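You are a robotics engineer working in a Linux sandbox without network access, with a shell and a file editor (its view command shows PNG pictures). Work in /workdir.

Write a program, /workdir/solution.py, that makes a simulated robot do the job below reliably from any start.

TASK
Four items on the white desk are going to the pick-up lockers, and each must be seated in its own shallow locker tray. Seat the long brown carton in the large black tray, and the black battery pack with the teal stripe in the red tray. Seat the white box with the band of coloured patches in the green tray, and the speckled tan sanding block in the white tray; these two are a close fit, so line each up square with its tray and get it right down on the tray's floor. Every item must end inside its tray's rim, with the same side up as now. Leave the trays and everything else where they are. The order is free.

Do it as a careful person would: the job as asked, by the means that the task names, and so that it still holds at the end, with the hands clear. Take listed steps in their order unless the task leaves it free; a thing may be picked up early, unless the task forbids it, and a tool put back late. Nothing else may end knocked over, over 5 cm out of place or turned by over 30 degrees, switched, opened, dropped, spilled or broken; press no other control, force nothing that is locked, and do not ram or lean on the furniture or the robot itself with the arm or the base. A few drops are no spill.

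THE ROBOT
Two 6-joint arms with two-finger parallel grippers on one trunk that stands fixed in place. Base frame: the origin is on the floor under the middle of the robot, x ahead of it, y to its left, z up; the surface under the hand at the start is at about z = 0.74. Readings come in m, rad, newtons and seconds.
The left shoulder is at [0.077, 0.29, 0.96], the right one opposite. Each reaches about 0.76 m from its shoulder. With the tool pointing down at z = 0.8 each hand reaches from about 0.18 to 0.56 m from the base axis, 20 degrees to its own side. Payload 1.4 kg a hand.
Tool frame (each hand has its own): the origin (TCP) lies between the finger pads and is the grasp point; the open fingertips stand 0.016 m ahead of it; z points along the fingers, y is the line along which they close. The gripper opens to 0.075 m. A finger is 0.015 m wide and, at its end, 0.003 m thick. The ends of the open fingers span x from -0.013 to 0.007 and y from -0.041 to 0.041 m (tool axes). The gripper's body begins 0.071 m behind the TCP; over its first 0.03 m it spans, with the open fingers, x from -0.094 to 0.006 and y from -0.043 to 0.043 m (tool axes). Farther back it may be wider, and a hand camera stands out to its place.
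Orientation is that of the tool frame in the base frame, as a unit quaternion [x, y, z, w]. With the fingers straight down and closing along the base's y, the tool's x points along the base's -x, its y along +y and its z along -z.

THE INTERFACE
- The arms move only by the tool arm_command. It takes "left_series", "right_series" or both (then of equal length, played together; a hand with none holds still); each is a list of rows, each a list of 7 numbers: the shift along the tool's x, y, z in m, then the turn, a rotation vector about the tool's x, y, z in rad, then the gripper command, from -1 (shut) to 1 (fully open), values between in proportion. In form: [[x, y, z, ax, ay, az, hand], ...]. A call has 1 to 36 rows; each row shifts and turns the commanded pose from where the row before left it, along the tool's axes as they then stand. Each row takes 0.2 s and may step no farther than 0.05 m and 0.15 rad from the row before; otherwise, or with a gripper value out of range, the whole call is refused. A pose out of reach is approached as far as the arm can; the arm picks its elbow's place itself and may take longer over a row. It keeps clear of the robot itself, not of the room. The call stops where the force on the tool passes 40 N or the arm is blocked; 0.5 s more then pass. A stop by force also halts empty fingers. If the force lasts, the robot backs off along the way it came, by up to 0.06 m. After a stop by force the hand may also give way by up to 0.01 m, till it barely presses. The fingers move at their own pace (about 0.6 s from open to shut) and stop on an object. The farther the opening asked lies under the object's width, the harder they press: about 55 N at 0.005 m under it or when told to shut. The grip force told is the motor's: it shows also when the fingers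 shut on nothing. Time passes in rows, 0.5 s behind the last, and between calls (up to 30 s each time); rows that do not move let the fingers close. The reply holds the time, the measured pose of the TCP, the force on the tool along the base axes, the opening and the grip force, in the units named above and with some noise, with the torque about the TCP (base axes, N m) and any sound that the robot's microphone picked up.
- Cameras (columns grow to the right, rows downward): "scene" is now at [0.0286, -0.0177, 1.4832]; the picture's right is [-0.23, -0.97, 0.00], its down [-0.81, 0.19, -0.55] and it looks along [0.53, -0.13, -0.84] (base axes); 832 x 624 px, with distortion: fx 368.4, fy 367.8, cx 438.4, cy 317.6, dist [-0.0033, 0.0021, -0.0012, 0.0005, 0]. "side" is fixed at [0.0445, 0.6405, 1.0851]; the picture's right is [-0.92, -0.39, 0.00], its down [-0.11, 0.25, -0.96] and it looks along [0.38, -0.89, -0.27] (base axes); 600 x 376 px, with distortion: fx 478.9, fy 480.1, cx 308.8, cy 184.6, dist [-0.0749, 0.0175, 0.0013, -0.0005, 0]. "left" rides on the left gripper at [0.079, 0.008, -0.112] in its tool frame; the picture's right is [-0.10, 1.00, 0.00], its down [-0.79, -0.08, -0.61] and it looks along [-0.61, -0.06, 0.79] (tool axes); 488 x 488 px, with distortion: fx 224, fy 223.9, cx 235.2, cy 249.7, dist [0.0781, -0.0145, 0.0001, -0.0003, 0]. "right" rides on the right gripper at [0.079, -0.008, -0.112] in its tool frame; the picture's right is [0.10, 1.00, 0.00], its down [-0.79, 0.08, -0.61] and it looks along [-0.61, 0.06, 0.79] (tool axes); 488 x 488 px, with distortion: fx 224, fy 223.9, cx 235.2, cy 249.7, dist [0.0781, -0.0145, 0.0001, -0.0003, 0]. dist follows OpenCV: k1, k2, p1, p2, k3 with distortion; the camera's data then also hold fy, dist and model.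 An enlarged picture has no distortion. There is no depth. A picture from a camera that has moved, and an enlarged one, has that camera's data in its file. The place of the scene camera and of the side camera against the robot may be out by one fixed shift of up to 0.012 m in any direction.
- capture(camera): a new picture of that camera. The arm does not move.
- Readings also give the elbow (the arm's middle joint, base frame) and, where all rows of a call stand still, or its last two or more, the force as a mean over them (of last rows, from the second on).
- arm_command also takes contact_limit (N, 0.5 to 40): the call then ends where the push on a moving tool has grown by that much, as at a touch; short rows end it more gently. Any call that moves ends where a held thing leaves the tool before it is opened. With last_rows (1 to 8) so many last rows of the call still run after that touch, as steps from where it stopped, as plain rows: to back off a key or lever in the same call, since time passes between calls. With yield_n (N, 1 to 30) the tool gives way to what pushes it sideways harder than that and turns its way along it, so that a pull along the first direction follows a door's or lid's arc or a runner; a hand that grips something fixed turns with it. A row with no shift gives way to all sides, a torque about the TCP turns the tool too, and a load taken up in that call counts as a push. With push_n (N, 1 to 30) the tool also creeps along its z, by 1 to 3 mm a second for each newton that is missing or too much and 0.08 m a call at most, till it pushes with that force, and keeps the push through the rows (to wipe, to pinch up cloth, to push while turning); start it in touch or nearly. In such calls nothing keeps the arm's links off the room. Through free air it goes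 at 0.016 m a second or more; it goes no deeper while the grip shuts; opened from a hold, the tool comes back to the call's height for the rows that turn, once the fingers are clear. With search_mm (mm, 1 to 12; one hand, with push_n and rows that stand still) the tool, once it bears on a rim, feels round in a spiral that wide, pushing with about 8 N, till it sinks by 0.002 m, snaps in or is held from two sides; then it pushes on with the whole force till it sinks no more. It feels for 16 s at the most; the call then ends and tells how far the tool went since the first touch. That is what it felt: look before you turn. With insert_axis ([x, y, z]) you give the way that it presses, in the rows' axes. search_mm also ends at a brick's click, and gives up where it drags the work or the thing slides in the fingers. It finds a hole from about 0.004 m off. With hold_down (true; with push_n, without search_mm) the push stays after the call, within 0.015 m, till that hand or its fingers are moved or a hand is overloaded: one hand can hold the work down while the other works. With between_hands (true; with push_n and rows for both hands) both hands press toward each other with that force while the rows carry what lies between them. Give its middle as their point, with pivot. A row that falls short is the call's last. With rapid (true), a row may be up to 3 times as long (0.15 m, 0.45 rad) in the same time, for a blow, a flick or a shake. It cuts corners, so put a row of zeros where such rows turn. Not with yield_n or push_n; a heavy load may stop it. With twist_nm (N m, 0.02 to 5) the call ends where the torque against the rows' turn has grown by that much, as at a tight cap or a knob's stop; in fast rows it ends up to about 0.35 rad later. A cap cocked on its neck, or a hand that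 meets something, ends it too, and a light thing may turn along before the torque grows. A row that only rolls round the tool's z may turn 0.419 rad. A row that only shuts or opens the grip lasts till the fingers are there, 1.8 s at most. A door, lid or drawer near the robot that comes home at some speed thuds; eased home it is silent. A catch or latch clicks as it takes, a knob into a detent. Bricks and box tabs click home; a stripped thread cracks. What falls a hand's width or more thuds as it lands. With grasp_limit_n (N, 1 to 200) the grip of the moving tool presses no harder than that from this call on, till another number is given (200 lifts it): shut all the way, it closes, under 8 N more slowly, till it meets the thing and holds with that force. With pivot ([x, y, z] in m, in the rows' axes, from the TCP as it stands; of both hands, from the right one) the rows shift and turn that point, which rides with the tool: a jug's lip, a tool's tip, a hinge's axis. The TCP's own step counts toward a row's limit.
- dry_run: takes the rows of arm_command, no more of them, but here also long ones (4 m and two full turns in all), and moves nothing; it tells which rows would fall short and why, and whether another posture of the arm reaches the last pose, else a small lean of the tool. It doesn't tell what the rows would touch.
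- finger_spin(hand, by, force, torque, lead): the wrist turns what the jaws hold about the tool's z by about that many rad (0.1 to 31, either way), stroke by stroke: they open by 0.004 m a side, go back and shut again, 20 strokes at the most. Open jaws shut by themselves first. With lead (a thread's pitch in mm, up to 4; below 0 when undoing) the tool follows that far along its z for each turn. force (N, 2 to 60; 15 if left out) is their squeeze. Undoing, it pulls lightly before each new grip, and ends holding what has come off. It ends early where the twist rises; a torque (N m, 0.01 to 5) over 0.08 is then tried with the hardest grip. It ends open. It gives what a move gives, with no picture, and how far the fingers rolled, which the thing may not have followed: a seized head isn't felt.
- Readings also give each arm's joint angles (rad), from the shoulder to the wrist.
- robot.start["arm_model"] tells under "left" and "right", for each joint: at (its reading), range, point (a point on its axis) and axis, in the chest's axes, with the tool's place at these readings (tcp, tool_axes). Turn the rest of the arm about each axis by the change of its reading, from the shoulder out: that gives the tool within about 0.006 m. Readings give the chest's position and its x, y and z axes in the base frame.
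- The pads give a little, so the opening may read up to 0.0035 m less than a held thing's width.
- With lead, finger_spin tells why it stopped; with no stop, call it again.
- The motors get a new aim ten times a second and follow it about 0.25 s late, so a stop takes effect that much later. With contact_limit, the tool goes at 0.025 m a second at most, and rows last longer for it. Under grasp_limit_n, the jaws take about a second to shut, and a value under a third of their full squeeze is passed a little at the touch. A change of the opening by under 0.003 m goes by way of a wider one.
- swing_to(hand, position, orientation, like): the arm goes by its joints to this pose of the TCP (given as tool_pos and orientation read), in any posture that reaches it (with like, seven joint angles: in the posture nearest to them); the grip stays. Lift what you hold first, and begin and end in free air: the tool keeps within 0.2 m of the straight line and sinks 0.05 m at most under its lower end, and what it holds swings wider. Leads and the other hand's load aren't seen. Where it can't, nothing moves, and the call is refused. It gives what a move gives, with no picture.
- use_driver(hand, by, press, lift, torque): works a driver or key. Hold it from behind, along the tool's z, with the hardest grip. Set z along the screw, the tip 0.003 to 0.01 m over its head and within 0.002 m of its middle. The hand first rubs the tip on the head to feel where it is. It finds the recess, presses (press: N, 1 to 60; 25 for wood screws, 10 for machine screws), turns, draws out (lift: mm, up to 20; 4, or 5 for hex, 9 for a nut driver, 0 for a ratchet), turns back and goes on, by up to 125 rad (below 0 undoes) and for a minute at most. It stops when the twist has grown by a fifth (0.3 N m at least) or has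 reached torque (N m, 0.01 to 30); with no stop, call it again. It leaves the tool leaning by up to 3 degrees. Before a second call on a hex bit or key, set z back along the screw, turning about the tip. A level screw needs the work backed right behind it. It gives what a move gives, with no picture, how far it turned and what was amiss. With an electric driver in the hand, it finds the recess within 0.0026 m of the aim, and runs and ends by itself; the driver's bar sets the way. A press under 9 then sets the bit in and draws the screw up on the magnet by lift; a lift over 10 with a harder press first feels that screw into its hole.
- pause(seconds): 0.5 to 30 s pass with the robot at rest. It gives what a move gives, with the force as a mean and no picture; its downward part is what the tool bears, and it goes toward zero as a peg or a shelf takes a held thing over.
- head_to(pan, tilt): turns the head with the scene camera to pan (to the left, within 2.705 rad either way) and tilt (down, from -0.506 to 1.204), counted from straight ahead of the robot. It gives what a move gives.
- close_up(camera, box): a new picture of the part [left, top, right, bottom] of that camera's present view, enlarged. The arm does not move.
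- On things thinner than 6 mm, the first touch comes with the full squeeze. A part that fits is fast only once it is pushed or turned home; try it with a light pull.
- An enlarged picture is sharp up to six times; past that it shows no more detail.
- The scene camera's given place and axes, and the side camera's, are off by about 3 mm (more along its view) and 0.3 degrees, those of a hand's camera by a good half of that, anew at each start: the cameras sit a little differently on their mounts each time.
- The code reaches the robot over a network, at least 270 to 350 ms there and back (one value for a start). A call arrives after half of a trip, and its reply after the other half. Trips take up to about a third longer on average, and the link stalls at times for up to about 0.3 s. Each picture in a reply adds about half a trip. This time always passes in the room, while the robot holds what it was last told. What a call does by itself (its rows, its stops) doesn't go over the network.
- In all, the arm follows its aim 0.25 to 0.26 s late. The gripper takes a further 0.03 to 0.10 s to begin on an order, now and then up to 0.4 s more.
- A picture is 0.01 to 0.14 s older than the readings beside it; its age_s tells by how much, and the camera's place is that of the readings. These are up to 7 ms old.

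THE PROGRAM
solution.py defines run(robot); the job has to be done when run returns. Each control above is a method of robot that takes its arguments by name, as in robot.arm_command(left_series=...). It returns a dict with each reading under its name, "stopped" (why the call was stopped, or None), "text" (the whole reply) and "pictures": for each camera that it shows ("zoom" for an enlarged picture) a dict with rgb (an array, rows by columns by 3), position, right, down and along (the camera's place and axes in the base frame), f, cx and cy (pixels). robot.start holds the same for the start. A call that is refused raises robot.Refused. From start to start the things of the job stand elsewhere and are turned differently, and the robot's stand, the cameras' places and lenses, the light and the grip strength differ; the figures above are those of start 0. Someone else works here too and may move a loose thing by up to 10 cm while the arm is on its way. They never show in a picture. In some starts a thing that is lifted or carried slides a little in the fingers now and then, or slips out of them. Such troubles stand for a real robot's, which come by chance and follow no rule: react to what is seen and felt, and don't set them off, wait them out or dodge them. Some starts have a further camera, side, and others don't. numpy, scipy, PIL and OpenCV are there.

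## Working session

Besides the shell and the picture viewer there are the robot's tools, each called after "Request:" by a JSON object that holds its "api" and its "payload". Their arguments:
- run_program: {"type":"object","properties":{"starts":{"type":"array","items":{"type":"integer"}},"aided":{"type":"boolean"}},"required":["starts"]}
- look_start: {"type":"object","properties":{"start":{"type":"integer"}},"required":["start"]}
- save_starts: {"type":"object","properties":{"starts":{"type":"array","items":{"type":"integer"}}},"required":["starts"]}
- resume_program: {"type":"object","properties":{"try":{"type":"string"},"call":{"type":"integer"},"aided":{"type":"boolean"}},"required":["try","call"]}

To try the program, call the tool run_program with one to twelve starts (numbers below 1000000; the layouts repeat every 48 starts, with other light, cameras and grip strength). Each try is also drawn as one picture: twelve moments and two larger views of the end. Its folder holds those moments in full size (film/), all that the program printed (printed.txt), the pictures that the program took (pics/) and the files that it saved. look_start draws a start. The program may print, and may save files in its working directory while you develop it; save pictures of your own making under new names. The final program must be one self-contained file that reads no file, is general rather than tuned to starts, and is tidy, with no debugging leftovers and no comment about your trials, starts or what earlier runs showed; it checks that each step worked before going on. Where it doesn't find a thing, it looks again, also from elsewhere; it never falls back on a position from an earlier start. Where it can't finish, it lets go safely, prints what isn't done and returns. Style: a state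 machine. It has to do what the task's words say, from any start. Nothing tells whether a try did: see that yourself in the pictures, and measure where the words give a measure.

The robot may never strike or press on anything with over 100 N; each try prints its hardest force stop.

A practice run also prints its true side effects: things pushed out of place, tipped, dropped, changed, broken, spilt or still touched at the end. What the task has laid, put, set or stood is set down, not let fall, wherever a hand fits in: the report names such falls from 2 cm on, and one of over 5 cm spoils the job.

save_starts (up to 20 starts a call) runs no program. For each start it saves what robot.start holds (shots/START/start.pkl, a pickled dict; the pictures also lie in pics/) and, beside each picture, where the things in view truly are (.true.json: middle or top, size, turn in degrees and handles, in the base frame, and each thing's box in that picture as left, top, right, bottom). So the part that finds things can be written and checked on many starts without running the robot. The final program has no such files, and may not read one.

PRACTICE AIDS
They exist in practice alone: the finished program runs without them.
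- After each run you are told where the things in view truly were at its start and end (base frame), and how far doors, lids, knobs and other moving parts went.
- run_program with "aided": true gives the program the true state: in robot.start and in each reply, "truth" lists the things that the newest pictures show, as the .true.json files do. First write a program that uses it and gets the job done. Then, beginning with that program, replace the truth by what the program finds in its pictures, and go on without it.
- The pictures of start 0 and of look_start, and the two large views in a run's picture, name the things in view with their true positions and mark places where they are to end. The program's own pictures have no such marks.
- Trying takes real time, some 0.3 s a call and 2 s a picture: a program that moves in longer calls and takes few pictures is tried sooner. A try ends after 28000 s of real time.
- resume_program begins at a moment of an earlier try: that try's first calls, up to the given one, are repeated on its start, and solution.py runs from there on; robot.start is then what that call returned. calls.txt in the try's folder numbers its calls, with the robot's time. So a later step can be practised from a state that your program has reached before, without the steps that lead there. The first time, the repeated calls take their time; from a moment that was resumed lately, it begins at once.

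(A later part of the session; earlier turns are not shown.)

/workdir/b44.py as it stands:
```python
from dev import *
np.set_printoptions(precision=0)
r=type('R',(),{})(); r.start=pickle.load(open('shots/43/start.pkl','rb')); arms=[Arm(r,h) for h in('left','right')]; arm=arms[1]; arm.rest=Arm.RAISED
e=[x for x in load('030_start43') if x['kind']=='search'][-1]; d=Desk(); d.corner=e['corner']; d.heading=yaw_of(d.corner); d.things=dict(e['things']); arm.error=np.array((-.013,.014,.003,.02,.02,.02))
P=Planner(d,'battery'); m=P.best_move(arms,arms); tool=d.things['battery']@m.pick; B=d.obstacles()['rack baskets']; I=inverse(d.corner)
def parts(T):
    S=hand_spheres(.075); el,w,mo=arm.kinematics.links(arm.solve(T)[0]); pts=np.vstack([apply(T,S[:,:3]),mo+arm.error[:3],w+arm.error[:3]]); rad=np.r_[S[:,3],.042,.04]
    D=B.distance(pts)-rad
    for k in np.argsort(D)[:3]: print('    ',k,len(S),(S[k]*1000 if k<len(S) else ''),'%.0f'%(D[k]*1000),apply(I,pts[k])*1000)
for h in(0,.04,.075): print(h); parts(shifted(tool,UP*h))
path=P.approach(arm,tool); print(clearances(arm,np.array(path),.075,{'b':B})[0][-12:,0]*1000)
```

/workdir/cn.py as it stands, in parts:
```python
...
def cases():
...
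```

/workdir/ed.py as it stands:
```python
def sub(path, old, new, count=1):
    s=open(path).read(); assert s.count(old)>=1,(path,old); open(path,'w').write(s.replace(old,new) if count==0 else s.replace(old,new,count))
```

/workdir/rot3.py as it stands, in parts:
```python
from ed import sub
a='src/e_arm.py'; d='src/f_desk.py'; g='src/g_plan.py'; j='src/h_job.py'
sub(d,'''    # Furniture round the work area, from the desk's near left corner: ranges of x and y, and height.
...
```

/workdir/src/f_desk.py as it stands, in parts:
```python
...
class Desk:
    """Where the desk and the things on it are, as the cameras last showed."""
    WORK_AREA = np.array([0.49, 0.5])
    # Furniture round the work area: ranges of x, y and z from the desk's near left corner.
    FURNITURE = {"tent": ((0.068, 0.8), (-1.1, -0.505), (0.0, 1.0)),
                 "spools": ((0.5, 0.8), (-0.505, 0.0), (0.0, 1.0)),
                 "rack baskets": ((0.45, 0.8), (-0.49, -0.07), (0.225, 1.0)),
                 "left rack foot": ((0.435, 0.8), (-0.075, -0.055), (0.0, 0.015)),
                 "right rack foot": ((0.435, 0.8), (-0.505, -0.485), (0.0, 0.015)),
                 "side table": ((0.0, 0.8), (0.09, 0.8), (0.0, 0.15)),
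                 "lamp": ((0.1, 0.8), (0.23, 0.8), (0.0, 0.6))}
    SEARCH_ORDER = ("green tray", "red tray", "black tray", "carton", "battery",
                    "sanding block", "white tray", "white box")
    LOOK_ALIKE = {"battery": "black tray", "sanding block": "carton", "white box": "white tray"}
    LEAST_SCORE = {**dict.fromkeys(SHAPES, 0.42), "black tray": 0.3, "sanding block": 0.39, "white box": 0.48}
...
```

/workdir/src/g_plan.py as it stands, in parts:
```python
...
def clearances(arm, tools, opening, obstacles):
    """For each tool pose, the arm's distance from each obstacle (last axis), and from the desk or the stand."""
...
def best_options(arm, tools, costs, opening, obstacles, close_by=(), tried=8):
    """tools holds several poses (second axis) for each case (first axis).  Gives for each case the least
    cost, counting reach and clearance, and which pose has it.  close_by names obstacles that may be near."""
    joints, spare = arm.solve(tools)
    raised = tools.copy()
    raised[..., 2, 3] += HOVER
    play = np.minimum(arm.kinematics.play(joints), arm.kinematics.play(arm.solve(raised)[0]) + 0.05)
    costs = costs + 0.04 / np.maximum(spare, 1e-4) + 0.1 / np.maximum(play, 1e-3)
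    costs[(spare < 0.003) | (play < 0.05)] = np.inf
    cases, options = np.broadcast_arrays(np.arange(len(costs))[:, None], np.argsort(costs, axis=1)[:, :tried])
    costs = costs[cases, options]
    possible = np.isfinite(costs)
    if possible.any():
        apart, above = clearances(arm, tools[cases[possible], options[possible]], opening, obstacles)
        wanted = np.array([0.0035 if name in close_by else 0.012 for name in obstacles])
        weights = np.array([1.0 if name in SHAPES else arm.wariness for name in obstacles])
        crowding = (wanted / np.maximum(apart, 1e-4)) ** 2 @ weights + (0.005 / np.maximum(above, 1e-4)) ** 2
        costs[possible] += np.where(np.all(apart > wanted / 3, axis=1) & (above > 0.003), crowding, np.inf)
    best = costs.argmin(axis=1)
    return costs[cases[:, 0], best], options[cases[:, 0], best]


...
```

```bash
cd /workdir && export OMP_NUM_THREADS=1 OPENBLAS_NUM_THREADS=1 && python - <<'E'
from ed import sub
g='src/g_plan.py'
sub(g,'''        apart, above = clearances(arm, tools[cases[possible], options[possible]], opening, obstacles)
''','''        both = np.stack([poses[cases[possible], options[possible]] for poses in (tools, raised)])
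        apart, above = (distances.min(axis=0) for distances in clearances(arm, both, opening, obstacles))
''')
sub(g,'''    cost, counting reach and clearance, and which pose has it.  close_by names obstacles that may be near."""''','''    cost, counting reach and clearance there and hovering above, and which pose has it.
    close_by names obstacles that may be near."""''')
sub('src/f_desk.py','(0.225, 1.0)','(0.245, 1.0)')
E
python b43.py; python b44.py; (python p5.py $(seq 0 15) > p5d1.txt &) ; python p5.py $(seq 16 31) 43 > p5d2.txt; sleep 5; cat p5d1.txt p5d2.txt > p5d.txt;  python - <<'E'
f=lambda p:{l[:2]:[x.strip() for x in l[2:].split('|')[:4]] for l in open(p)}
a,b=f('p5c.txt'),f('p5d.txt')
for k in b:
    for i,y in enumerate(b[k]):
        x=a.get(k,['']*4)[i]
        if x!=y: print(k,x,'  ==>  ',y)
print(len(b))
E
tail -2 p5d.txt
```

```text
[ 394. -229.]
0 right lean 50 along -30 skew 10 c11.5  ['red tray', 'tent', 'spools', 'rack baskets'] pick [16. 40. 48. 23.] appr [91. 27. 48.  7.] q [-36.  47.  97.   7.  44. -62.]
(0.05, 0, 0) NONE
(0, 0.08, 0) right lean 15 along -8 skew 14 c9.8   pick [ 98. 136.  49.  23.] appr [147.  66.  49.  13.] q [-13.  59.  66.  34.   3. -55.]
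(0.04, 0.06, 30) right lean -20 along 30 skew 16 c17.9   pick [113. 182.  36.  57.] appr [143.  74.  41.  13.] q [ -6.  76.  38.  53. -22. -83.]
(0.03, -0.06, -20) right lean -15 along 30 skew 16 c26.0 relay  pick [13. 24. 35. 24.] appr [78. 18. 35. 11.] q [-41.  45.  96.  19.   9. 111.]
(0.04, 0.02, 80) right lean 50 along -15 skew 0 c4.2   pick [ 57. 123.  50.  60.] appr [119.  65.  50.  15.] q [-14.  52.  91.  -5. -33.  32.]
(-0.05, 0.05, 0) right lean 20 along 0 skew 0 c2.5   pick [ 86. 117.  73.  27.] appr [135.  61.  73.  23.] q [-17.  54.  73.  41.  16. -56.]
[ 394. -231.]
0 right lean 50 along -15 skew 10 c10.4  ['red tray', 'tent', 'spools', 'rack baskets'] pick [17. 38. 46. 22.] appr [91. 25. 46.  6.] q [-34.  46.  96.   6.  42. -59.]
(0.05, 0, 0) NONE
(0, 0.08, 0) right lean 15 along -8 skew 14 c9.9   pick [ 98. 127.  50.  22.] appr [147.  66.  50.  13.] q [-13.  59.  65.  36.   3. -55.]
(0.04, 0.06, 30) right lean -15 along 30 skew 16 c17.2   pick [111. 166.  34.  46.] appr [143.  74.  39.  11.] q [ -7.  74.  39.  54. -17. -84.]
(0.03, -0.06, -20) right lean -15 along 23 skew 16 c26.4 relay  pick [13. 18. 33. 22.] appr [80. 12. 33.  8.] q [-39.  45.  95.  20.   8. 113.]
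(0.04, 0.02, 80) right lean 50 along -15 skew 0 c4.2   pick [ 57. 113.  50.  59.] appr [119.  64.  50.  15.] q [-14.  51.  91.  -3. -34.  33.]
(-0.05, 0.05, 0) right lean 25 along 0 skew 0 c2.6   pick [75. 99. 73. 28.] appr [136.  57.  73.  23.] q [-18.  52.  77.  37.  20. -56.]
0
     61 61  23 [ 398. -346.  206.]
     58 61 [ -44.    0. -166.   40.] 74 [ 356. -353.  180.]
     48 61 [-76. -28. -90.  20.] 79 [ 401. -281.  159.]
0.04
     61 61  10 [ 398. -346.  246.]
     21 61 [-94. -72. -66.   0.] 42 [ 449. -259.  203.]
     48 61 [-76. -28. -90.  20.] 47 [ 401. -281.  199.]
0.075
     21 61 [-94. -72. -66.   0.] 7 [ 449. -259.  238.]
     61 61  10 [ 398. -346.  281.]
     48 61 [-76. -28. -90.  20.] 31 [ 401. -281.  234.]
[145. 126. 108.  90.  74.  59.  45.  32.  21.  14.   7.   7.]
 8 ery: l50/-8/s0/r54 c16 > r40/-8/s0/r134 c3 @[0. 0.]   ==>   ery: l50/-8/s0/r54 c16 > r40/-8/s0/r134 c4 @[0. 0.]
 9 ery: r55/-23/s0/r10 c15 @[0. 0.]   ==>   ery: r55/-23/s0/r10 c15 T13 @[-9.  0.]
12 ery: l50/30/s10/r17 c24 > r45/-8/s0/r113 c4 @[0. 0.]   ==>   ery: l50/30/s10/r17 c24 > r45/-8/s0/r123 c4 @[0. 0.]
13 ery: r40/-8/s0/r30 c4 @[0. 0.]   ==>   ery: r40/-8/s0/r30 c5 @[0. 0.]
16 ery: l55/-23/s7/r18 c20 > r45/-8/s0/r99 c5 @[0. 0.]   ==>   ery: l55/-23/s7/r18 c20 > r45/-15/s0/r107 c5 @[0. 0.]
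28 ery: r40/-30/s16/r9 c17 @[-0.  0.]   ==>   ery: r40/-30/s14/r15 c17 @[-0.  0.]
30 ery: r45/-8/s7/r14 c11 T10 @[0. 5.]   ==>   ery: r45/-8/s7/r14 c12 T10 @[0. 5.]
43 ery: r50/-8/s10/r121 c8 @[0. 0.]   ==>   ery: r50/0/s10/r121 c9 @[0. 0.]
33
31 box: l30/0/s0/r65 c3 @[-0.  0.] | ock: l25/0/s0/r73 c3 @[ 0. -0.] | ton: r30/-15/s0/r91 c7 T12 @[0. 5.] | ery: l45/-30/s30/r10 c41 @[0. 0.] |  11s
43 box: r5/0/s0/r152 c2 @[0. 0.] | ock: r30/0/s0/r49 c3 @[0. 0.] | ton: r0/0/s0/r262 c19 @[ 9. 12.] | ery: r50/0/s10/r121 c9 @[0. 0.] |  12s
```

```bash
cd /workdir && export OMP_NUM_THREADS=1 OPENBLAS_NUM_THREADS=1 && sed -i 's/((0.45, 0.8), (-0.49, -0.07), (0.245, 1.0))/((0.453, 0.8), (-0.49, -0.07), (0.254, 1.0))/' src/f_desk.py && python b43.py; python p5.py 9 13 28 30 43; ./build.sh; awk 'length>120' src/[a-y]*.py
```

```text
[ 394. -229.]
0 right lean 35 along -8 skew 10 c9.7  ['red tray', 'tent', 'spools', 'rack baskets'] pick [49. 69. 41. 17.] appr [97. 42. 41.  5.] q [-29.  49.  87.  19.  27. -59.]
(0.05, 0, 0) NONE
(0, 0.08, 0) right lean 30 along -8 skew 10 c8.1   pick [ 65. 114.  40.  15.] appr [139.  59.  40.   6.] q [-18.  56.  73.  26.  19. -50.]
(0.04, 0.06, 30) right lean -5 along 23 skew 14 c14.8   pick [108. 162.  23.  29.] appr [141.  70.  29.  11.] q [-10.  73.  40.  53.  -8. -81.]
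(0.03, -0.06, -20) right lean -15 along 23 skew 16 c24.9 relay  pick [13. 27. 32. 30.] appr [80. 20. 32. 11.] q [-40.  46.  95.  19.   8. 112.]
(0.04, 0.02, 80) right lean 45 along -15 skew 0 c3.8   pick [ 60. 120.  44.  50.] appr [120.  63.  44.  11.] q [-15.  52.  87.   4. -30.  34.]
(-0.05, 0.05, 0) right lean 20 along 0 skew 0 c2.5   pick [ 86. 117.  73.  34.] appr [135.  61.  73.  26.] q [-17.  54.  73.  41.  16. -56.]
[ 394. -231.]
0 right lean 35 along -8 skew 10 c9.5  ['red tray', 'tent', 'spools', 'rack baskets'] pick [49. 59. 42. 17.] appr [97. 37. 42.  5.] q [-28.  48.  87.  20.  26. -58.]
(0.05, 0, 0) NONE
(0, 0.08, 0) right lean 30 along -8 skew 10 c8.1   pick [ 65. 105.  40.  15.] appr [139.  57.  40.   6.] q [-18.  55.  72.  27.  18. -49.]
(0.04, 0.06, 30) right lean -5 along 23 skew 14 c15.7   pick [108. 154.  23.  29.] appr [139.  70.  32.  13.] q [-10.  74.  37.  56.  -8. -81.]
(0.03, -0.06, -20) right lean -15 along 23 skew 16 c25.4 relay  pick [13. 18. 33. 30.] appr [80. 12. 33. 11.] q [-39.  45.  95.  20.   8. 113.]
(0.04, 0.02, 80) right lean 45 along -15 skew 0 c3.8   pick [ 60. 111.  44.  49.] appr [121.  62.  44.  11.] q [-15.  52.  86.   6. -31.  34.]
(-0.05, 0.05, 0) right lean 25 along 0 skew 0 c2.5   pick [75. 99. 73. 34.] appr [136.  57.  73.  26.] q [-18.  52.  77.  37.  20. -56.]
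 9 box: l25/9/s0/r51 c4 @[0. 0.] | ock: l20/0/s0/r53 c3 @[0. 0.] | ton: r15/0/s0/r136 c2 @[0. 0.] | ery: r55/-23/s0/r10 c15 T13 @[-9.  0.] |  10s
13 box: l15/0/s0/r58 c3 @[0. 0.] | ock: l20/0/s0/r67 c3 @[0. 0.] | ton: r5/0/s0/r151 c4 T11 @[0. 5.] | ery: r40/-8/s0/r30 c4 @[0. 0.] |  10s
28 box: l20/0/s0/r46 c3 @[0. 0.] | ock: l10/0/s0/r100 c2 @[0. 0.] | ton: r5/15/s0/r148 c3 @[-0.  0.] | ery: r40/-30/s14/r15 c17 @[-0.  0.] |  11s
30 box: l20/0/s0/r76 c2 @[-0.  0.] | ock: l10/0/s0/r88 c2 @[0. 0.] | ton: r30/-15/s0/r273 c7 @[0. 5.] | ery: r45/-8/s7/r14 c12 T10 @[0. 5.] |  11s
43 box: r5/0/s0/r152 c2 @[0. 0.] | ock: r30/0/s0/r49 c3 @[0. 0.] | ton: r0/0/s0/r262 c19 @[ 9. 12.] | ery: r45/-8/s10/r115 c8 @[0. 0.] |  8s
1998 solution.py
```

```bash
cd /workdir; ls; cat build.sh; wc -l src/*.py solution.py
```

```text
b43.py
b44.py
build.sh
c1.py
cn.py
cn2.py
corner_cases.pkl
cr.py
d1.py
d2.py
d3.py
d4.py
d5.py
dev.py
e1.py
e2.py
e3.py
e4.py
ed.py
exp1.py
exp2.py
explib.py
f1.py
f2.py
f3.py
f4.py
f5.py
final_021.py
final_027.py
fix2.py
fr.py
g1.py
hand_fits.pkl
hd.py
ih.py
ih2.py
ih3.py
kin.py
lay.py
layouts.pkl
mc.py
mc1.txt
mc2.txt
mo.py
ms.py
p1.py
p2.py
p3.py
p4.py
p5.py
p5a.txt
p5b.txt
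p5c.txt
p5d.txt
p5d1.txt
p5d2.txt
p5old.txt
pics
q1.py
q2.py
q3.py
q4.py
r1.py
rk.py
rl.py
rot1.py
rot2.py
rot3.py
rp.py
rq.py
rs.py
rs2.py
runs
s2.py
sd.py
shots
solution.py
sq.py
sqA.txt
sqA_battery.txt
sqA_block.txt
sqSL.txt
sqTLFRM_battery.txt
sqTLFRM_block.txt
sqTLFR_battery.txt
sqTLFR_block.txt
sqTLF_block.txt
sqTLM_block.txt
sqTL_block.txt
sqTSLM_block.txt
sqTSL_block.txt
sqT_block.txt
sq_A_battery.pkl
sq_A_block.pkl
sq_SL_block.pkl
sq_TLFRM_battery.pkl
sq_TLFRM_block.pkl
sq_TLFR_battery.pkl
sq_TLFR_block.pkl
sq_TLF_block.pkl
sq_TLM_block.pkl
sq_TL_block.pkl
sq_TSLM_block.pkl
sq_TSL_block.pkl
sq_T_block.pkl
src
src_v1
src_v2
src_v3
src_v4
src_v5
src_v6
src_v7
src_v8
src_v9
st.py
start0
sv.py
t1.py
t2.py
t3.py
t4.py
t5.py
tab.py
tidy1.py
tm.py
tw.py
u1.py
u2.py
u3.py
util.py
v
var.py
#!/bin/bash
cd /workdir
if [ "$1" = final ]; then cat src/[a-y]_*.py > solution.py; else cat src/[a-z]_*.py > solution.py; fi
python -c "import ast;ast.parse(open('solution.py').read())" && wc -l solution.py
   147 src/a_head.py
   387 src/b_vision.py
   113 src/c_survey.py
    39 src/d_hand.py
   258 src/e_arm.py
   206 src/f_desk.py
   271 src/g_plan.py
   475 src/h_job.py
   102 src/z_dev.py
  1998 solution.py
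  3996 total
```

```bash
cd /workdir; cat src/a_head.py src/f_desk.py src/g_plan.py
```

```text
"""Seat four items in their locker trays.

The head camera maps the desk.  A hand camera, matched against that map, tells where the hand
and the item in it truly are, and the arm is steered by it.  A state machine moves one item at
a time and ends only when a last survey shows every item seated.
"""
import itertools
from collections import Counter
from dataclasses import dataclass

import cv2
import numpy as np
from scipy.spatial.transform import Rotation

DESK_Z = 0.74
TRAY_WALL = 0.003
TRAY_FLOOR = 0.004
UP = np.array([0.0, 0.0, 1.0])


@dataclass(frozen=True)
class Shape:
    """Length, width and height of a thing, the radii of its upright, upper and lower edges, how far its
    colour tells it from its surroundings (0 to 1), and the heights of lines that run round its sides."""
    size: tuple
    corner: float
    upper: float
    lower: float
    distinct: float
    hollow: bool = False
    lines: tuple = ()

    @property
    def band(self):
        """The height at which the colour of the sides is judged."""
        return np.mean(self.lines) if self.lines else 0.67 * self.size[2]


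SHAPES = {
    "carton": Shape((0.160, 0.058, 0.052), 0.0007, 0.0007, 0.0005, 0.4),
    "battery": Shape((0.080, 0.056, 0.050), 0.006, 0.0055, 0.0055, 0.15, lines=(0.0345, 0.0435)),
    "white box": Shape((0.100, 0.060, 0.045), 0.0012, 0.0012, 0.0012, 0.0),
    "sanding block": Shape((0.110, 0.062, 0.030), 0.0025, 0.0025, 0.0025, 0.2),
    "black tray": Shape((0.200, 0.110, 0.020), 0.008, 0.0014, 0.005, 0.5, True),
    "red tray": Shape((0.120, 0.080, 0.016), 0.008, 0.0014, 0.005, 0.5, True),
    "green tray": Shape((0.120, 0.080, 0.016), 0.008, 0.0014, 0.005, 0.5, True),
    "white tray": Shape((0.120, 0.080, 0.016), 0.008, 0.0007, 0.0035, 0.0, True),
}
TRAY_OF = {"carton": "black tray", "white box": "green tray",
           "sanding block": "white tray", "battery": "red tray"}
CLOSE_FITS = ("white box", "sanding block")
PALE = ("white box", "sanding block", "white tray")    # the lamp's glare can bleach these
SQUEEZE = {"carton": 20, "white box": 28, "sanding block": 40, "battery": 45}    # newtons


# ---------------------------------------------------------------- poses (4 x 4 matrices)

def rot(vector):
    return Rotation.from_rotvec(vector).as_matrix()


def rotvec(matrix):
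    return Rotation.from_matrix(matrix).as_rotvec()


def pose(position=(0, 0, 0), axes=None):
    result = np.eye(4)
    result[:3, 3] = position
    if axes is not None:
        result[:3, :3] = axes
    return result


def turned(roll=0.0, pitch=0.0, yaw=0.0):
    """A turn given in degrees: pitch about y, then roll about x, then yaw about z."""
    return pose(axes=Rotation.from_euler("yxz", (pitch, roll, yaw), degrees=True).as_matrix())


def flat_pose(x, y, yaw, z=DESK_Z):
    return pose((x, y, z), rot(UP * yaw))


def inverse(frame):
    axes = frame[:3, :3].T
    return pose(-axes @ frame[:3, 3], axes)


def apply(frame, points):
    return np.asarray(points) @ frame[:3, :3].T + frame[:3, 3]


def apply_each(frames, points):
    return points @ np.swapaxes(frames[..., :3, :3], -1, -2) + frames[..., None, :3, 3]


def shifted(frame, shift):
    return pose(frame[:3, 3] + shift, frame[:3, :3])


def nudged(frame, step):
    """The frame shifted by step[:3] and turned about its origin by step[3:], in the outer axes."""
    return pose(frame[:3, 3] + step[:3], rot(step[3:]) @ frame[:3, :3])


def offset(frame, origin):
    """The step that nudges origin onto frame."""
    return np.r_[frame[:3, 3] - origin[:3, 3], rotvec(frame[:3, :3] @ origin[:3, :3].T)]


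def gap(frame, other):
    """The distance and the angle between two frames."""
    return np.linalg.norm(offset(frame, other).reshape(2, 3), axis=1)


def between(start, end, shift, turn):
    """Poses from start (left out) to end, in steps no longer than given."""
    count = max(1, int(np.ceil(max(gap(start, end) / (shift, turn)))))
    return [nudged(start, offset(end, start) * k / count) for k in range(1, count + 1)]


def yaw_of(frame):
    return np.arctan2(frame[1, 0], frame[0, 0])


def fold(angle):
    """The angle between two unsigned directions, from -90 to 90 degrees."""
    return (angle + np.pi / 2) % np.pi - np.pi / 2


def spread(shift, turn_degrees):
    """Standard deviations of a pose: three of its place and three of its turn."""
    return np.r_[np.broadcast_to(shift, 3), np.radians(np.broadcast_to(turn_degrees, 3))]


def unit(vectors):
    return vectors / np.maximum(np.linalg.norm(vectors, axis=-1, keepdims=True), 1e-12)


def corners_of(name, frame):
    """A thing's eight corners; those of its underside come first."""
    corners = np.array([(x, y, z) for z in (0, 1) for x in (-0.5, 0.5) for y in (-0.5, 0.5)])
    return apply(frame, corners * SHAPES[name].size)


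def without(things, *names):
    return {name: frame for name, frame in things.items() if name not in names}



# ---------------------------------------------------------------- the map of the desk

@dataclass
class Obstacle:
    """A box about the middle of its underside; a hollow one has only the walls of a tray."""
    frame: np.ndarray
    size: tuple
    hollow: bool = False

    def distance(self, points):
        half = np.array(self.size) / 2
        beyond = np.abs(apply(inverse(self.frame), points) - UP * half[2]) - half
        across = np.linalg.norm(np.maximum(beyond[..., :2], 0), axis=-1) + np.minimum(beyond[..., :2].max(axis=-1), 0)
        if self.hollow:
            across = np.maximum(across, -across - TRAY_WALL)
        return (np.hypot(np.maximum(across, 0), np.maximum(beyond[..., 2], 0))
                + np.minimum(np.maximum(across, beyond[..., 2]), 0))


STAND = Obstacle(pose((0.028, 0, 0)), (0.244, 0.88, 0.85))    # the robot's own table, which may overhang the desk


def hide_stand(view):
    slab = np.array(list(itertools.product(np.linspace(-0.1, 0.156, 14), np.linspace(-0.446, 0.446, 46), (0.8, 0.85))))
    ahead = slab[(slab - view.camera[:3, 3]) @ view.camera[:3, 2] > 0.02]
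    if len(ahead):
        fill_hull(view.hidden, view.project(ahead))


def obstacle(name, frame):
    return Obstacle(frame, SHAPES[name].size, SHAPES[name].hollow)


def underside(name):
    """Points spread over an item's underside."""
    length, width, _ = SHAPES[name].size
    along = np.linspace(-length / 2, length / 2, 2 + int(length / 0.015))
    return np.array(list(itertools.product(along, np.linspace(-width / 2, width / 2, 5), [0.0])))


def room_in_tray(name, local, tray=None):
    """How far an item's underside, posed in the frame of a tray (its own by default), stays inside the rim."""
    inner = np.array(SHAPES[tray or TRAY_OF[name]].size[:2]) / 2 - TRAY_WALL
    return np.min(inner - np.abs(corners_of(name, local)[:4, :2]))


@dataclass
class Sighting:
    """What a hand picture tells: the tool's true pose, the things' poses, and how well each thing fits."""
    tool: np.ndarray
    things: dict
    fits: dict

    @property
    def quality(self):
        fits = self.fits.values()
        return sum(fit.edges * fit.count for fit in fits) / (5 + sum(fit.count for fit in fits))

    @property
    def support(self):
        """How many more edge pieces are found than chance would give."""
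        return sum((fit.edges - 0.25) * fit.count for fit in self.fits.values())


class Desk:
    """Where the desk and the things on it are, as the cameras last showed."""
    WORK_AREA = np.array([0.49, 0.5])
    # Furniture round the work area: ranges of x, y and z from the desk's near left corner.
    FURNITURE = {"tent": ((0.068, 0.8), (-1.1, -0.505), (0.0, 1.0)),
                 "spools": ((0.5, 0.8), (-0.505, 0.0), (0.0, 1.0)),
                 "rack baskets": ((0.453, 0.8), (-0.49, -0.07), (0.254, 1.0)),
                 "left rack foot": ((0.435, 0.8), (-0.075, -0.055), (0.0, 0.015)),
                 "right rack foot": ((0.435, 0.8), (-0.505, -0.485), (0.0, 0.015)),
                 "side table": ((0.0, 0.8), (0.09, 0.8), (0.0, 0.15)),
                 "lamp": ((0.1, 0.8), (0.23, 0.8), (0.0, 0.6))}
    SEARCH_ORDER = ("green tray", "red tray", "black tray", "carton", "battery",
                    "sanding block", "white tray", "white box")
    LOOK_ALIKE = {"battery": "black tray", "sanding block": "carton", "white box": "white tray"}
    LEAST_SCORE = {**dict.fromkeys(SHAPES, 0.42), "black tray": 0.3, "sanding block": 0.39, "white box": 0.48}
    GOOD_SCORE = 0.55

    def __init__(self):
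        self.heading = 0.0    # the angle by which the desk is turned against the robot
        self.corner = None    # the pose of its near left corner
        self.things = {}

    def inset(self, points):
        """How far points lie inside the work area."""
        inward = apply(inverse(self.corner), points)[..., :2] * (1, -1)
        return np.minimum(inward, self.WORK_AREA - inward).min(axis=-1)

    def obstacles(self, *leave_out):
        result = {name: obstacle(name, frame) for name, frame in without(self.things, *leave_out).items()}
        for name, (xs, ys, zs) in self.FURNITURE.items():
            result[name] = Obstacle(self.corner @ pose((np.mean(xs), np.mean(ys), zs[0])), np.ptp([xs, ys, zs], axis=1))
        return {**result, "stand": STAND}

    def overlaps(self, name, frame, other, depth=0.012):
        """Whether a thing at this pose would reach that far into another's footprint."""
        footprint = Obstacle(flat_pose(*self.things[other][:2, 3], yaw_of(self.things[other]), 0.0),
                             (*SHAPES[other].size[:2], 2.0))
        return footprint.distance(apply(frame, underside(name))).min() < -depth

    def trays_under(self, name, frame):
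        return [other for other in self.things
                if name in TRAY_OF and SHAPES[other].hollow and self.overlaps(name, frame, other, 0.002)]

    def freedom(self, name, shift, turn_degrees):
        """The spread of a thing's pose.  Only an item on or in a tray may stand higher or askew."""
        if self.trays_under(name, self.things[name]):
            return spread(shift, turn_degrees)
        return level_spread(shift, turn_degrees)

    def is_seated(self, name):
        if name not in self.things or TRAY_OF.get(name) not in self.things:
            return False
        local = inverse(self.things[TRAY_OF[name]]) @ self.things[name]
        heights = corners_of(name, local)[:4, 2] - TRAY_FLOOR
        return room_in_tray(name, local) > -0.002 and heights.max() < 0.0065

    def search(self, view, names, strictness=1.0):
        """Finds the named things in a view of the desk; those that it doesn't show leave the map.
        Known trays are checked last, when it is clear which items hide parts of them."""
        finder = OutlineFinder(view, self)
        for name in sorted((name for name in self.SEARCH_ORDER if name in names),
                           key=lambda name: SHAPES[name].hollow and name in self.things):
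            self.search_for(view, finder, name, strictness * self.LEAST_SCORE[name])

    def search_for(self, view, finder, name, least):
        """A thing's known pose is preferred, and of two things that would share a place the surer one stays.
        A known tray that fits poorly stays while an unseen item may be lying on it."""
        known, hollow = self.things.pop(name, None), SHAPES[name].hollow
        alike = {other: match(view, view.camera, other, frame, self.things).certainty
                 for other, frame in self.things.items() if SHAPES[other].hollow == hollow}
        found, still_there = [], 0.0
        if known is not None:
            frame, fit = self.fit_level(view, name, known)
            still_there = fit.certainty
            found.append((1.14 * still_there, still_there, frame))
        if still_there < self.GOOD_SCORE:
            taken = view.hidden.copy()
            for other, frame in self.things.items():
                if other == self.LOOK_ALIKE.get(name) or alike.get(other, 0) > self.GOOD_SCORE:
                    fill_hull(taken, view.project(corners_of(other, frame)))
            for candidate in finder.candidates(name, 6, taken):
                frame, fit = self.fit_resting(view, name, candidate)
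                found.append((fit.certainty * (0.88 if self.trays_under(name, frame) else 1.0), fit.certainty, frame))
        for _, certainty, frame in sorted(found, key=lambda entry: -entry[0]):
            in_the_way = [other for other in alike if self.overlaps(name, frame, other)]
            if certainty > max([least] + [alike[other] for other in in_the_way]):
                self.things = {**without(self.things, *in_the_way), name: frame}
                return
        if hollow and still_there > least / 2 and not set(TRAY_OF) <= set(self.things):
            self.things[name] = known

    def fit_level(self, view, name, frame):
        return settle_on_edges(view, view.carrier, name, frame, level_spread(0.004, 2), self.things)

    def fit_resting(self, view, name, frame):
        """The best pose near one on the desk.  Over a tray, an item stands on its floor or lies on its rim."""
        trays = self.trays_under(name, frame)
        if not trays:
            return self.fit_level(view, name, frame)
        top, rim = pose(UP * SHAPES[name].size[2]), SHAPES[trays[0]].size[2]
        sight = (view.camera - frame @ top)[:3, 3]
        rise, to_tray = sight / sight[2], inverse(self.things[trays[0]])
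        on_floor, fit = self.fit_level(view, name, shifted(frame, rise * TRAY_FLOOR))
        if fit.certainty > self.GOOD_SCORE and room_in_tray(name, to_tray @ on_floor, trays[0]) > -0.004:
            return on_floor, fit
        starts = [shifted(frame @ top @ turned(*tilt) @ inverse(top), rise * 0.6 * rim)
                  for tilt in ((13, 0), (-13, 0), (0, 7), (0, -7))] + [shifted(frame, rise * rim)]
        on_rim = [settle_on_edges(view, view.carrier, name, start, spread((0.005, 0.005, 0.002), 3), self.things)
                  for start in starts]
        on_rim = [found for found in on_rim if room_in_tray(name, to_tray @ found[0], trays[0]) < 0.004]
        borne = [found for found in [(on_floor, fit)] + on_rim if self.trays_under(name, found[0])]
        return max(borne, key=lambda found: found[1].certainty) if borne else self.fit_level(view, name, frame)

    def locate_hand(self, view, expected, deviation, held):
        """Finds the hand in the map, first near the expected pose and then farther off; a pose that is farther
        off needs much more support from the picture.  held: the item in the hand, posed in the tool's axes."""
        best = self.sighting(view, expected, deviation, expected, held)
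        wide = spread(0.008, 2.5)
        to_beat = best.support + 3 + 12 * np.mean(1 - deviation / wide)
        for turn in ((0, 0, 0), (0, 4, 0), (0, -4, 0), (4, 0, 0), (-4, 0, 0)):
            if best.quality > 0.48:
                break
            other = self.sighting(view, nudged(expected, spread(0.0, turn)), wide, expected, held)
            if other.support > to_beat:
< truncated lines 338-367 >
...es of the tool in an item's frame, and how poor each is.  The fingers close across the item,
    lean along it, and keep their tips above the rim of the tray that it will stand in."""
    length, _, height = SHAPES[name].size
    tips = finger_outline(0.0, 1)[0]
    levels = np.unique(np.minimum((0.019, 0.025), height - 0.014))
    poses, costs = [], []
    for lean, along in itertools.product(range(-20, 61, 5), np.linspace(-0.38, 0.38, 9) * length):
        axes = turned(pitch=-lean) @ STRAIGHT_DOWN
        lever = along + 0.006 * np.sin(np.radians(lean))
        for level in levels:
            poses.append(shifted(axes, (along, 0, level - apply(axes, tips)[:, 2].min())))
            costs.append((lean / (35 if lean > 0 else 12)) ** 2 + (lever / 0.02) ** 2 + 100 * (level - levels[0]))
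    return np.array(poses), np.array(costs)


def rests_of(name, rolls, pitches, yaws=(0,), alongs=(0,), acrosses=(0,)):
    """Poses of an item on a floor from which it settles flat with hardly a fall, and how poor each is.
    Degrees and millimetres are given; every second pose is the one before, end for end."""
    poses, costs = [], []
    for roll, pitch, yaw, along, across in itertools.product(rolls, pitches, yaws, alongs, acrosses):
        local = shifted(turned(roll, pitch, yaw), (along / 1000, across / 1000, 0))
        local = shifted(local, -UP * corners_of(name, local)[:, 2].min())
        if local[2, 3] < 0.018:
            poses += [local, local @ END_FOR_END]
            costs += 2 * [(roll / 6) ** 2 + (pitch / 5) ** 2 + (yaw / 4) ** 2 + (along / 8) ** 2 + (across / 8) ** 2]
    return np.array(poses), np.array(costs)


def seats_of(name, pitches, acrosses):
    """Those rests, in the frame of the item's tray, that lie well inside the rim."""
    if name in CLOSE_FITS:
        poses, costs = rests_of(name, range(-14, 15, 7), (-8, 0, 8))
    else:
        poses, costs = rests_of(name, range(-21, 22, 7), pitches, range(-8, 9, 4), (-9, 0, 9), acrosses)
    inside = (costs == 0) | (np.array([room_in_tray(name, local) for local in poses]) > 0.0034)
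    return pose(UP * TRAY_FLOOR) @ poses[inside], costs[inside]


def picks_of(name):
    """For each grasp, poses of the open fingers round the item, and how poor each is.  For the sake of reach
    they may be out of square with it, as long as both will meet its sides; closing them squares it."""
    length, width, height = SHAPES[name].size
    grasps = GRASPS[name][0][:, None]
    rolls, yaws = np.array(list(itertools.product(range(-28, 29, 7), range(-35, 36, 7)))).T
    poses = np.array([turned(roll, 0, yaw) for roll, yaw in zip(rolls, yaws)]) @ grasps
    poses[..., :3, 3] = grasps[..., :3, 3]
    rooms, overlaps = [], []
    for side in (-1, 1):
        finger = apply_each(poses, finger_outline(FULL_OPENING, side).reshape(-1, 3))
        pad = apply_each(poses, finger_outline(width, side)[:3].reshape(-1, 3))
        rooms.append(obstacle(name, pose()).distance(finger).min(axis=-1))
        overlaps.append(np.minimum(length / 2 - np.abs(pad[..., 0]), height - pad[..., 2]).max(axis=-1))
    poses[..., :3, 3] += poses[..., :3, 1] * (rooms[0] - rooms[1])[..., None] / 2
    usable = (sum(rooms) > 0.004) & (np.minimum(*overlaps) > 0.005)
    costs = np.where(usable, (rolls / 5.5) ** 2 + (yaws / 8) ** 2, np.inf)
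    return np.concatenate([poses, END_FOR_END @ poses], axis=1), np.tile(costs, 2)


GRASPS = {name: grasps_of(name) for name in TRAY_OF}
PICKS = {name: picks_of(name) for name in TRAY_OF}
SEATS = {name: seats_of(name, (-8, 0, 8), (-18, 0, 18)) for name in TRAY_OF}
# A wider choice, in the tray and on the desk, is kept back for an item that sits in the hand otherwise than planned.
ALL_SEATS = {name: seats_of(name, range(-24, 25, 8), (-18, -12, -5, 0, 5, 12, 18)) for name in TRAY_OF}
RESTS = {name: rests_of(name, range(-21, 22, 7), range(-24, 25, 4)) for name in TRAY_OF}


def clearances(arm, tools, opening, obstacles):
    """For each tool pose, the arm's distance from each obstacle (last axis), and from the desk or the stand."""
    spheres = hand_spheres(opening)
    elbow, wrist, motor = arm.kinematics.links(arm.solve(tools)[0])
    forearm = np.linspace(wrist + arm.error[:3], elbow, len(FOREARM_RADII), axis=-2)
    points = np.concatenate([apply_each(tools, spheres[:, :3]), motor[..., None, :] + arm.error[:3], forearm], axis=-2)
    radii = np.r_[spheres[:, 3], MOTOR_RADIUS, FOREARM_RADII]
    distances = [(thing.distance(points) - radii).min(axis=-1) for thing in obstacles.values()]
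    to_stand = STAND.distance(apply_each(arm.as_read(tools), spheres[-1:, :3]))[..., 0] - spheres[-1, 3] - STAND_MARGIN
    return np.stack(distances, axis=-1), np.minimum((points[..., 2] - radii).min(axis=-1) - DESK_Z, to_stand)


def best_options(arm, tools, costs, opening, obstacles, close_by=(), tried=8):
    """tools holds several poses (second axis) for each case (first axis).  Gives for each case the least
    cost, counting reach and clearance there and hovering above, and which pose has it.
    close_by names obstacles that may be near."""
    joints, spare = arm.solve(tools)
    raised = tools.copy()
    raised[..., 2, 3] += HOVER
    play = np.minimum(arm.kinematics.play(joints), arm.kinematics.play(arm.solve(raised)[0]) + 0.05)
    costs = costs + 0.04 / np.maximum(spare, 1e-4) + 0.1 / np.maximum(play, 1e-3)
    costs[(spare < 0.003) | (play < 0.05)] = np.inf
    cases, options = np.broadcast_arrays(np.arange(len(costs))[:, None], np.argsort(costs, axis=1)[:, :tried])
    costs = costs[cases, options]
    possible = np.isfinite(costs)
    if possible.any():
        both = np.stack([poses[cases[possible], options[possible]] for poses in (tools, raised)])
        apart, above = (distances.min(axis=0) for distances in clearances(arm, both, opening, obstacles))
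        wanted = np.array([0.0035 if name in close_by else 0.012 for name in obstacles])
        weights = np.array([1.0 if name in SHAPES else arm.wariness for name in obstacles])
        crowding = (wanted / np.maximum(apart, 1e-4)) ** 2 @ weights + (0.005 / np.maximum(above, 1e-4)) ** 2
        costs[possible] += np.where(np.all(apart > wanted / 3, axis=1) & (above > 0.003), crowding, np.inf)
    best = costs.argmin(axis=1)
    return costs[cases[:, 0], best], options[cases[:, 0], best]


def keeps_off(distances, obstacles, margin, least=0.0):
    """Whether a way keeps a margin from all obstacles (second axis).  Where it begins or ends closer
    to the furniture, it is enough that it gets no closer than that, nor than the least distance."""
    ends = np.where([name in SHAPES for name in obstacles], margin, distances[[0, -1]].min(axis=0) - 0.001)
    return np.all(distances > np.clip(ends, least, margin))


def path_is_free(arm, tools, opening, obstacles, margin):
    tools = np.array(tools)
    joints, spare = arm.solve(tools)
    jump = np.abs(np.diff(joints, axis=0)).max(initial=0)
    if spare.min() < 0.001 or arm.kinematics.play(joints).min() < 0 or jump > 0.7:
        return False
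    apart, above = clearances(arm, tools, opening, obstacles)
    return keeps_off(apart, obstacles, margin) and above.min() > 0.002


def release_opening(name):
    """Wide enough to free the item, yet too narrow for the fingertips to catch the tray from within."""
    return min(SHAPES[name].size[1] + 0.009, SHAPES[TRAY_OF[name]].size[1] - 2 * TRAY_WALL - 0.0075)


def with_clear_underside(name, frame, height):
    return shifted(frame, UP * max(0.0, DESK_Z + height - corners_of(name, frame)[:, 2].min()))


@dataclass
class Move:
    """One carry of an item.  hold and pick are tool poses in the item's frame: once it is gripped, and
    before the fingers close.  spot is where it is set down on the desk, or None for its tray."""
    name: str
    arm: Arm
    pick: np.ndarray
    hold: np.ndarray
    spot: np.ndarray
    cost: float


class Planner:
    RELAY_COST = 6.0
    MAP_ERROR = 0.012    # how far the whole map may be shifted against the robot
    CARRY_HEIGHTS = (0.028, 0.033, 0.037, 0.051, 0.062, 0.069, 0.075, 0.09)
    DETOURS = (0.0, 0.04, -0.04, 0.08, -0.08, 0.13, -0.13)

    def __init__(self, desk, name):
        self.desk, self.name = desk, name
        self.holds, self.hold_costs = GRASPS[name]

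    def picks(self, arm):
        """For each hold, the cost of picking the item up with it and the tool's pose in the item's frame."""
        (options, costs), item = PICKS[self.name], self.desk.things[self.name]
        obstacles = self.desk.obstacles(*self.desk.trays_under(self.name, item))
        costs, chosen = best_options(arm, item @ options, costs, FULL_OPENING, obstacles, [self.name])
        costs, tools, approachable = costs + self.hold_costs, options[np.arange(len(options)), chosen], 0
        for k in np.argsort(costs)[:np.isfinite(costs).sum()]:
            if self.approach(arm, item @ tools[k]) is None:
                costs[k] = np.inf
            elif (approachable := approachable + 1) == 20:
                break
        return costs, tools

    def placings(self, arm, holds, site, rests, costs, tried=8):
        """For each hold, the cost of setting the item down in one of the rests at a site, and its pose there."""
        items, obstacles = site @ rests, self.desk.obstacles(self.name, *self.desk.trays_under(self.name, site))
        to_stand = STAND.distance(apply_each(items, underside(self.name))).min(axis=1)
        costs = costs + 800 * np.maximum(2 * self.MAP_ERROR - to_stand, 0)
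        costs, chosen = best_options(arm, items @ holds[:, None], costs, release_opening(self.name), obstacles,
                                     tried=tried)
        return costs, items[chosen]

    def free_spots(self):
        xs, ys = (np.arange(0.08, side - 0.06, 0.03) for side in Desk.WORK_AREA)
        spots = np.array([self.desk.corner @ shifted(turned(yaw=yaw), (x, -y, 0))
                          for x, y, yaw in itertools.product(xs, ys, range(0, 180, 15))])
        points = apply_each(spots, underside(self.name) + UP * TRAY_FLOOR)
        free = self.desk.inset(points).min(axis=1) > 0.015
        for thing in self.desk.obstacles(self.name).values():
            free &= Obstacle(thing.frame, thing.size).distance(points).min(axis=1) > 0.018
        return spots[free]

    def at_spots(self, arm, spots, costs):
        """For each spot, the least cost of holding the item there, with the hold and the item's pose."""
        few = np.argsort(costs)[:30]
        items = np.repeat(np.stack([spots, spots @ END_FOR_END], axis=1), len(few), axis=1)
        few = np.tile(few, 2)
        totals, chosen = best_options(arm, items @ self.holds[few], costs[few], FULL_OPENING,
                                      self.desk.obstacles(self.name), tried=4)
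        return totals, few[chosen], items[np.arange(len(spots)), chosen]

    def approach(self, arm, tool):
        """A free path from the parked arm to above a tool pose, or None."""
        hover = arm.drawn_in(shifted(tool, UP * HOVER))
        joints = arm.solve(hover)[0]
        path = arm.joint_path(arm.rest, Arm.FOLDED, np.r_[joints[0], Arm.FOLDED[1:]], joints)
        return path if path_is_free(arm, path, FULL_OPENING, self.desk.obstacles(), 0.01) else None

    def carry(self, arm, hold, start, goal):
        """The lowest free path of the tool that takes the item from above start to above goal, or None.
        It goes round a tall thing rather than over it."""
        obstacles, sole = self.desk.obstacles(self.name), underside(self.name)
        turn = (yaw_of(goal) - yaw_of(start) + np.pi) % (2 * np.pi) - np.pi
        aside = unit(np.cross(UP, (goal - start)[:3, 3]))
        inset = min(0.03, *self.desk.inset(np.array([start, goal])[:, :3, 3]) - 0.001)
        angles = [angle for angle in (turn, turn - np.copysign(2 * np.pi, turn)) if abs(angle) < 4.2]
        for height, detour, angle in itertools.product(self.CARRY_HEIGHTS, self.DETOURS, angles):
            first, last = (with_clear_underside(self.name, frame, height) for frame in (start, goal))
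            middle = pose((first + last)[:3, 3] / 2 + aside * detour, rot(UP * angle / 2) @ first[:3, :3])
            items = np.array([first] + between(first, middle, 0.018, 0.08) + between(middle, last, 0.018, 0.08))
            tools = arm.drawn_in(items @ hold)
            points = apply_each(tools @ inverse(hold), sole)
            apart = np.stack([thing.distance(points).min(axis=1) for thing in obstacles.values()], axis=1)
            if (keeps_off(apart, obstacles, 0.016, -self.MAP_ERROR) and self.desk.inset(items[:, :3, 3]).min() > inset
                    and path_is_free(arm, tools, SHAPES[self.name].size[1], obstacles, 0.006)):
                return list(tools)
        return None

    def direct_moves(self, arm, picks, seatings):
        costs = picks[0] + seatings[0]
        return [(Move(self.name, arm, picks[1][k], self.holds[k], None, costs[k]), seatings[1][k])
                for k in np.argsort(costs)[:25]]

    def relay_moves(self, picks, seatings):
        """Moves to a free spot from which either arm can then seat the item."""
        spots = self.free_spots()
        if not len(spots):
            return []
        onward = np.min([self.at_spots(arm, spots, self.hold_costs + costs)[0]
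                         for arm, (costs, _) in seatings.items()], axis=0)
        onward += self.RELAY_COST + 8 * np.linalg.norm(spots[:, :3, 3] - self.desk.things[self.name][:3, 3], axis=1)
        moves = []
        for arm, (pick_costs, tools) in picks.items():
            costs, holds, items = self.at_spots(arm, spots, pick_costs)
            costs = costs + onward
            moves += [(Move(self.name, arm, tools[holds[k]], self.holds[holds[k]], items[k], costs[k]), items[k])
                      for k in np.argsort(costs)[:25]]
        return moves

    def best_move(self, pickers, arms, relay=True):
        """The best move with free paths by which one of the pickers brings the item on, or None."""
        picks = {arm: self.picks(arm) for arm in pickers}
        tray = self.desk.things[TRAY_OF[self.name]]
        seatings = {arm: self.placings(arm, self.holds, tray, *SEATS[self.name]) for arm in arms}
        best = self.first_free([move for arm in pickers for move in self.direct_moves(arm, picks[arm], seatings[arm])])
        if best is None or (relay and best.cost > self.RELAY_COST + 3):
            other = self.first_free(self.relay_moves(picks, seatings))
            if other is not None and (best is None or other.cost < best.cost):
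                best = other
        return best

    def first_free(self, moves):
        for move, goal in sorted(moves, key=lambda entry: entry[0].cost):
            tool = self.desk.things[self.name] @ move.pick
            if (np.isfinite(move.cost) and self.approach(move.arm, tool)
                    and self.carry(move.arm, move.hold, tool @ inverse(move.hold), goal)):
                return move
        return None
```

```bash
cd /workdir; ./build.sh; cp -r src src_v10
```

```text
1998 solution.py
```

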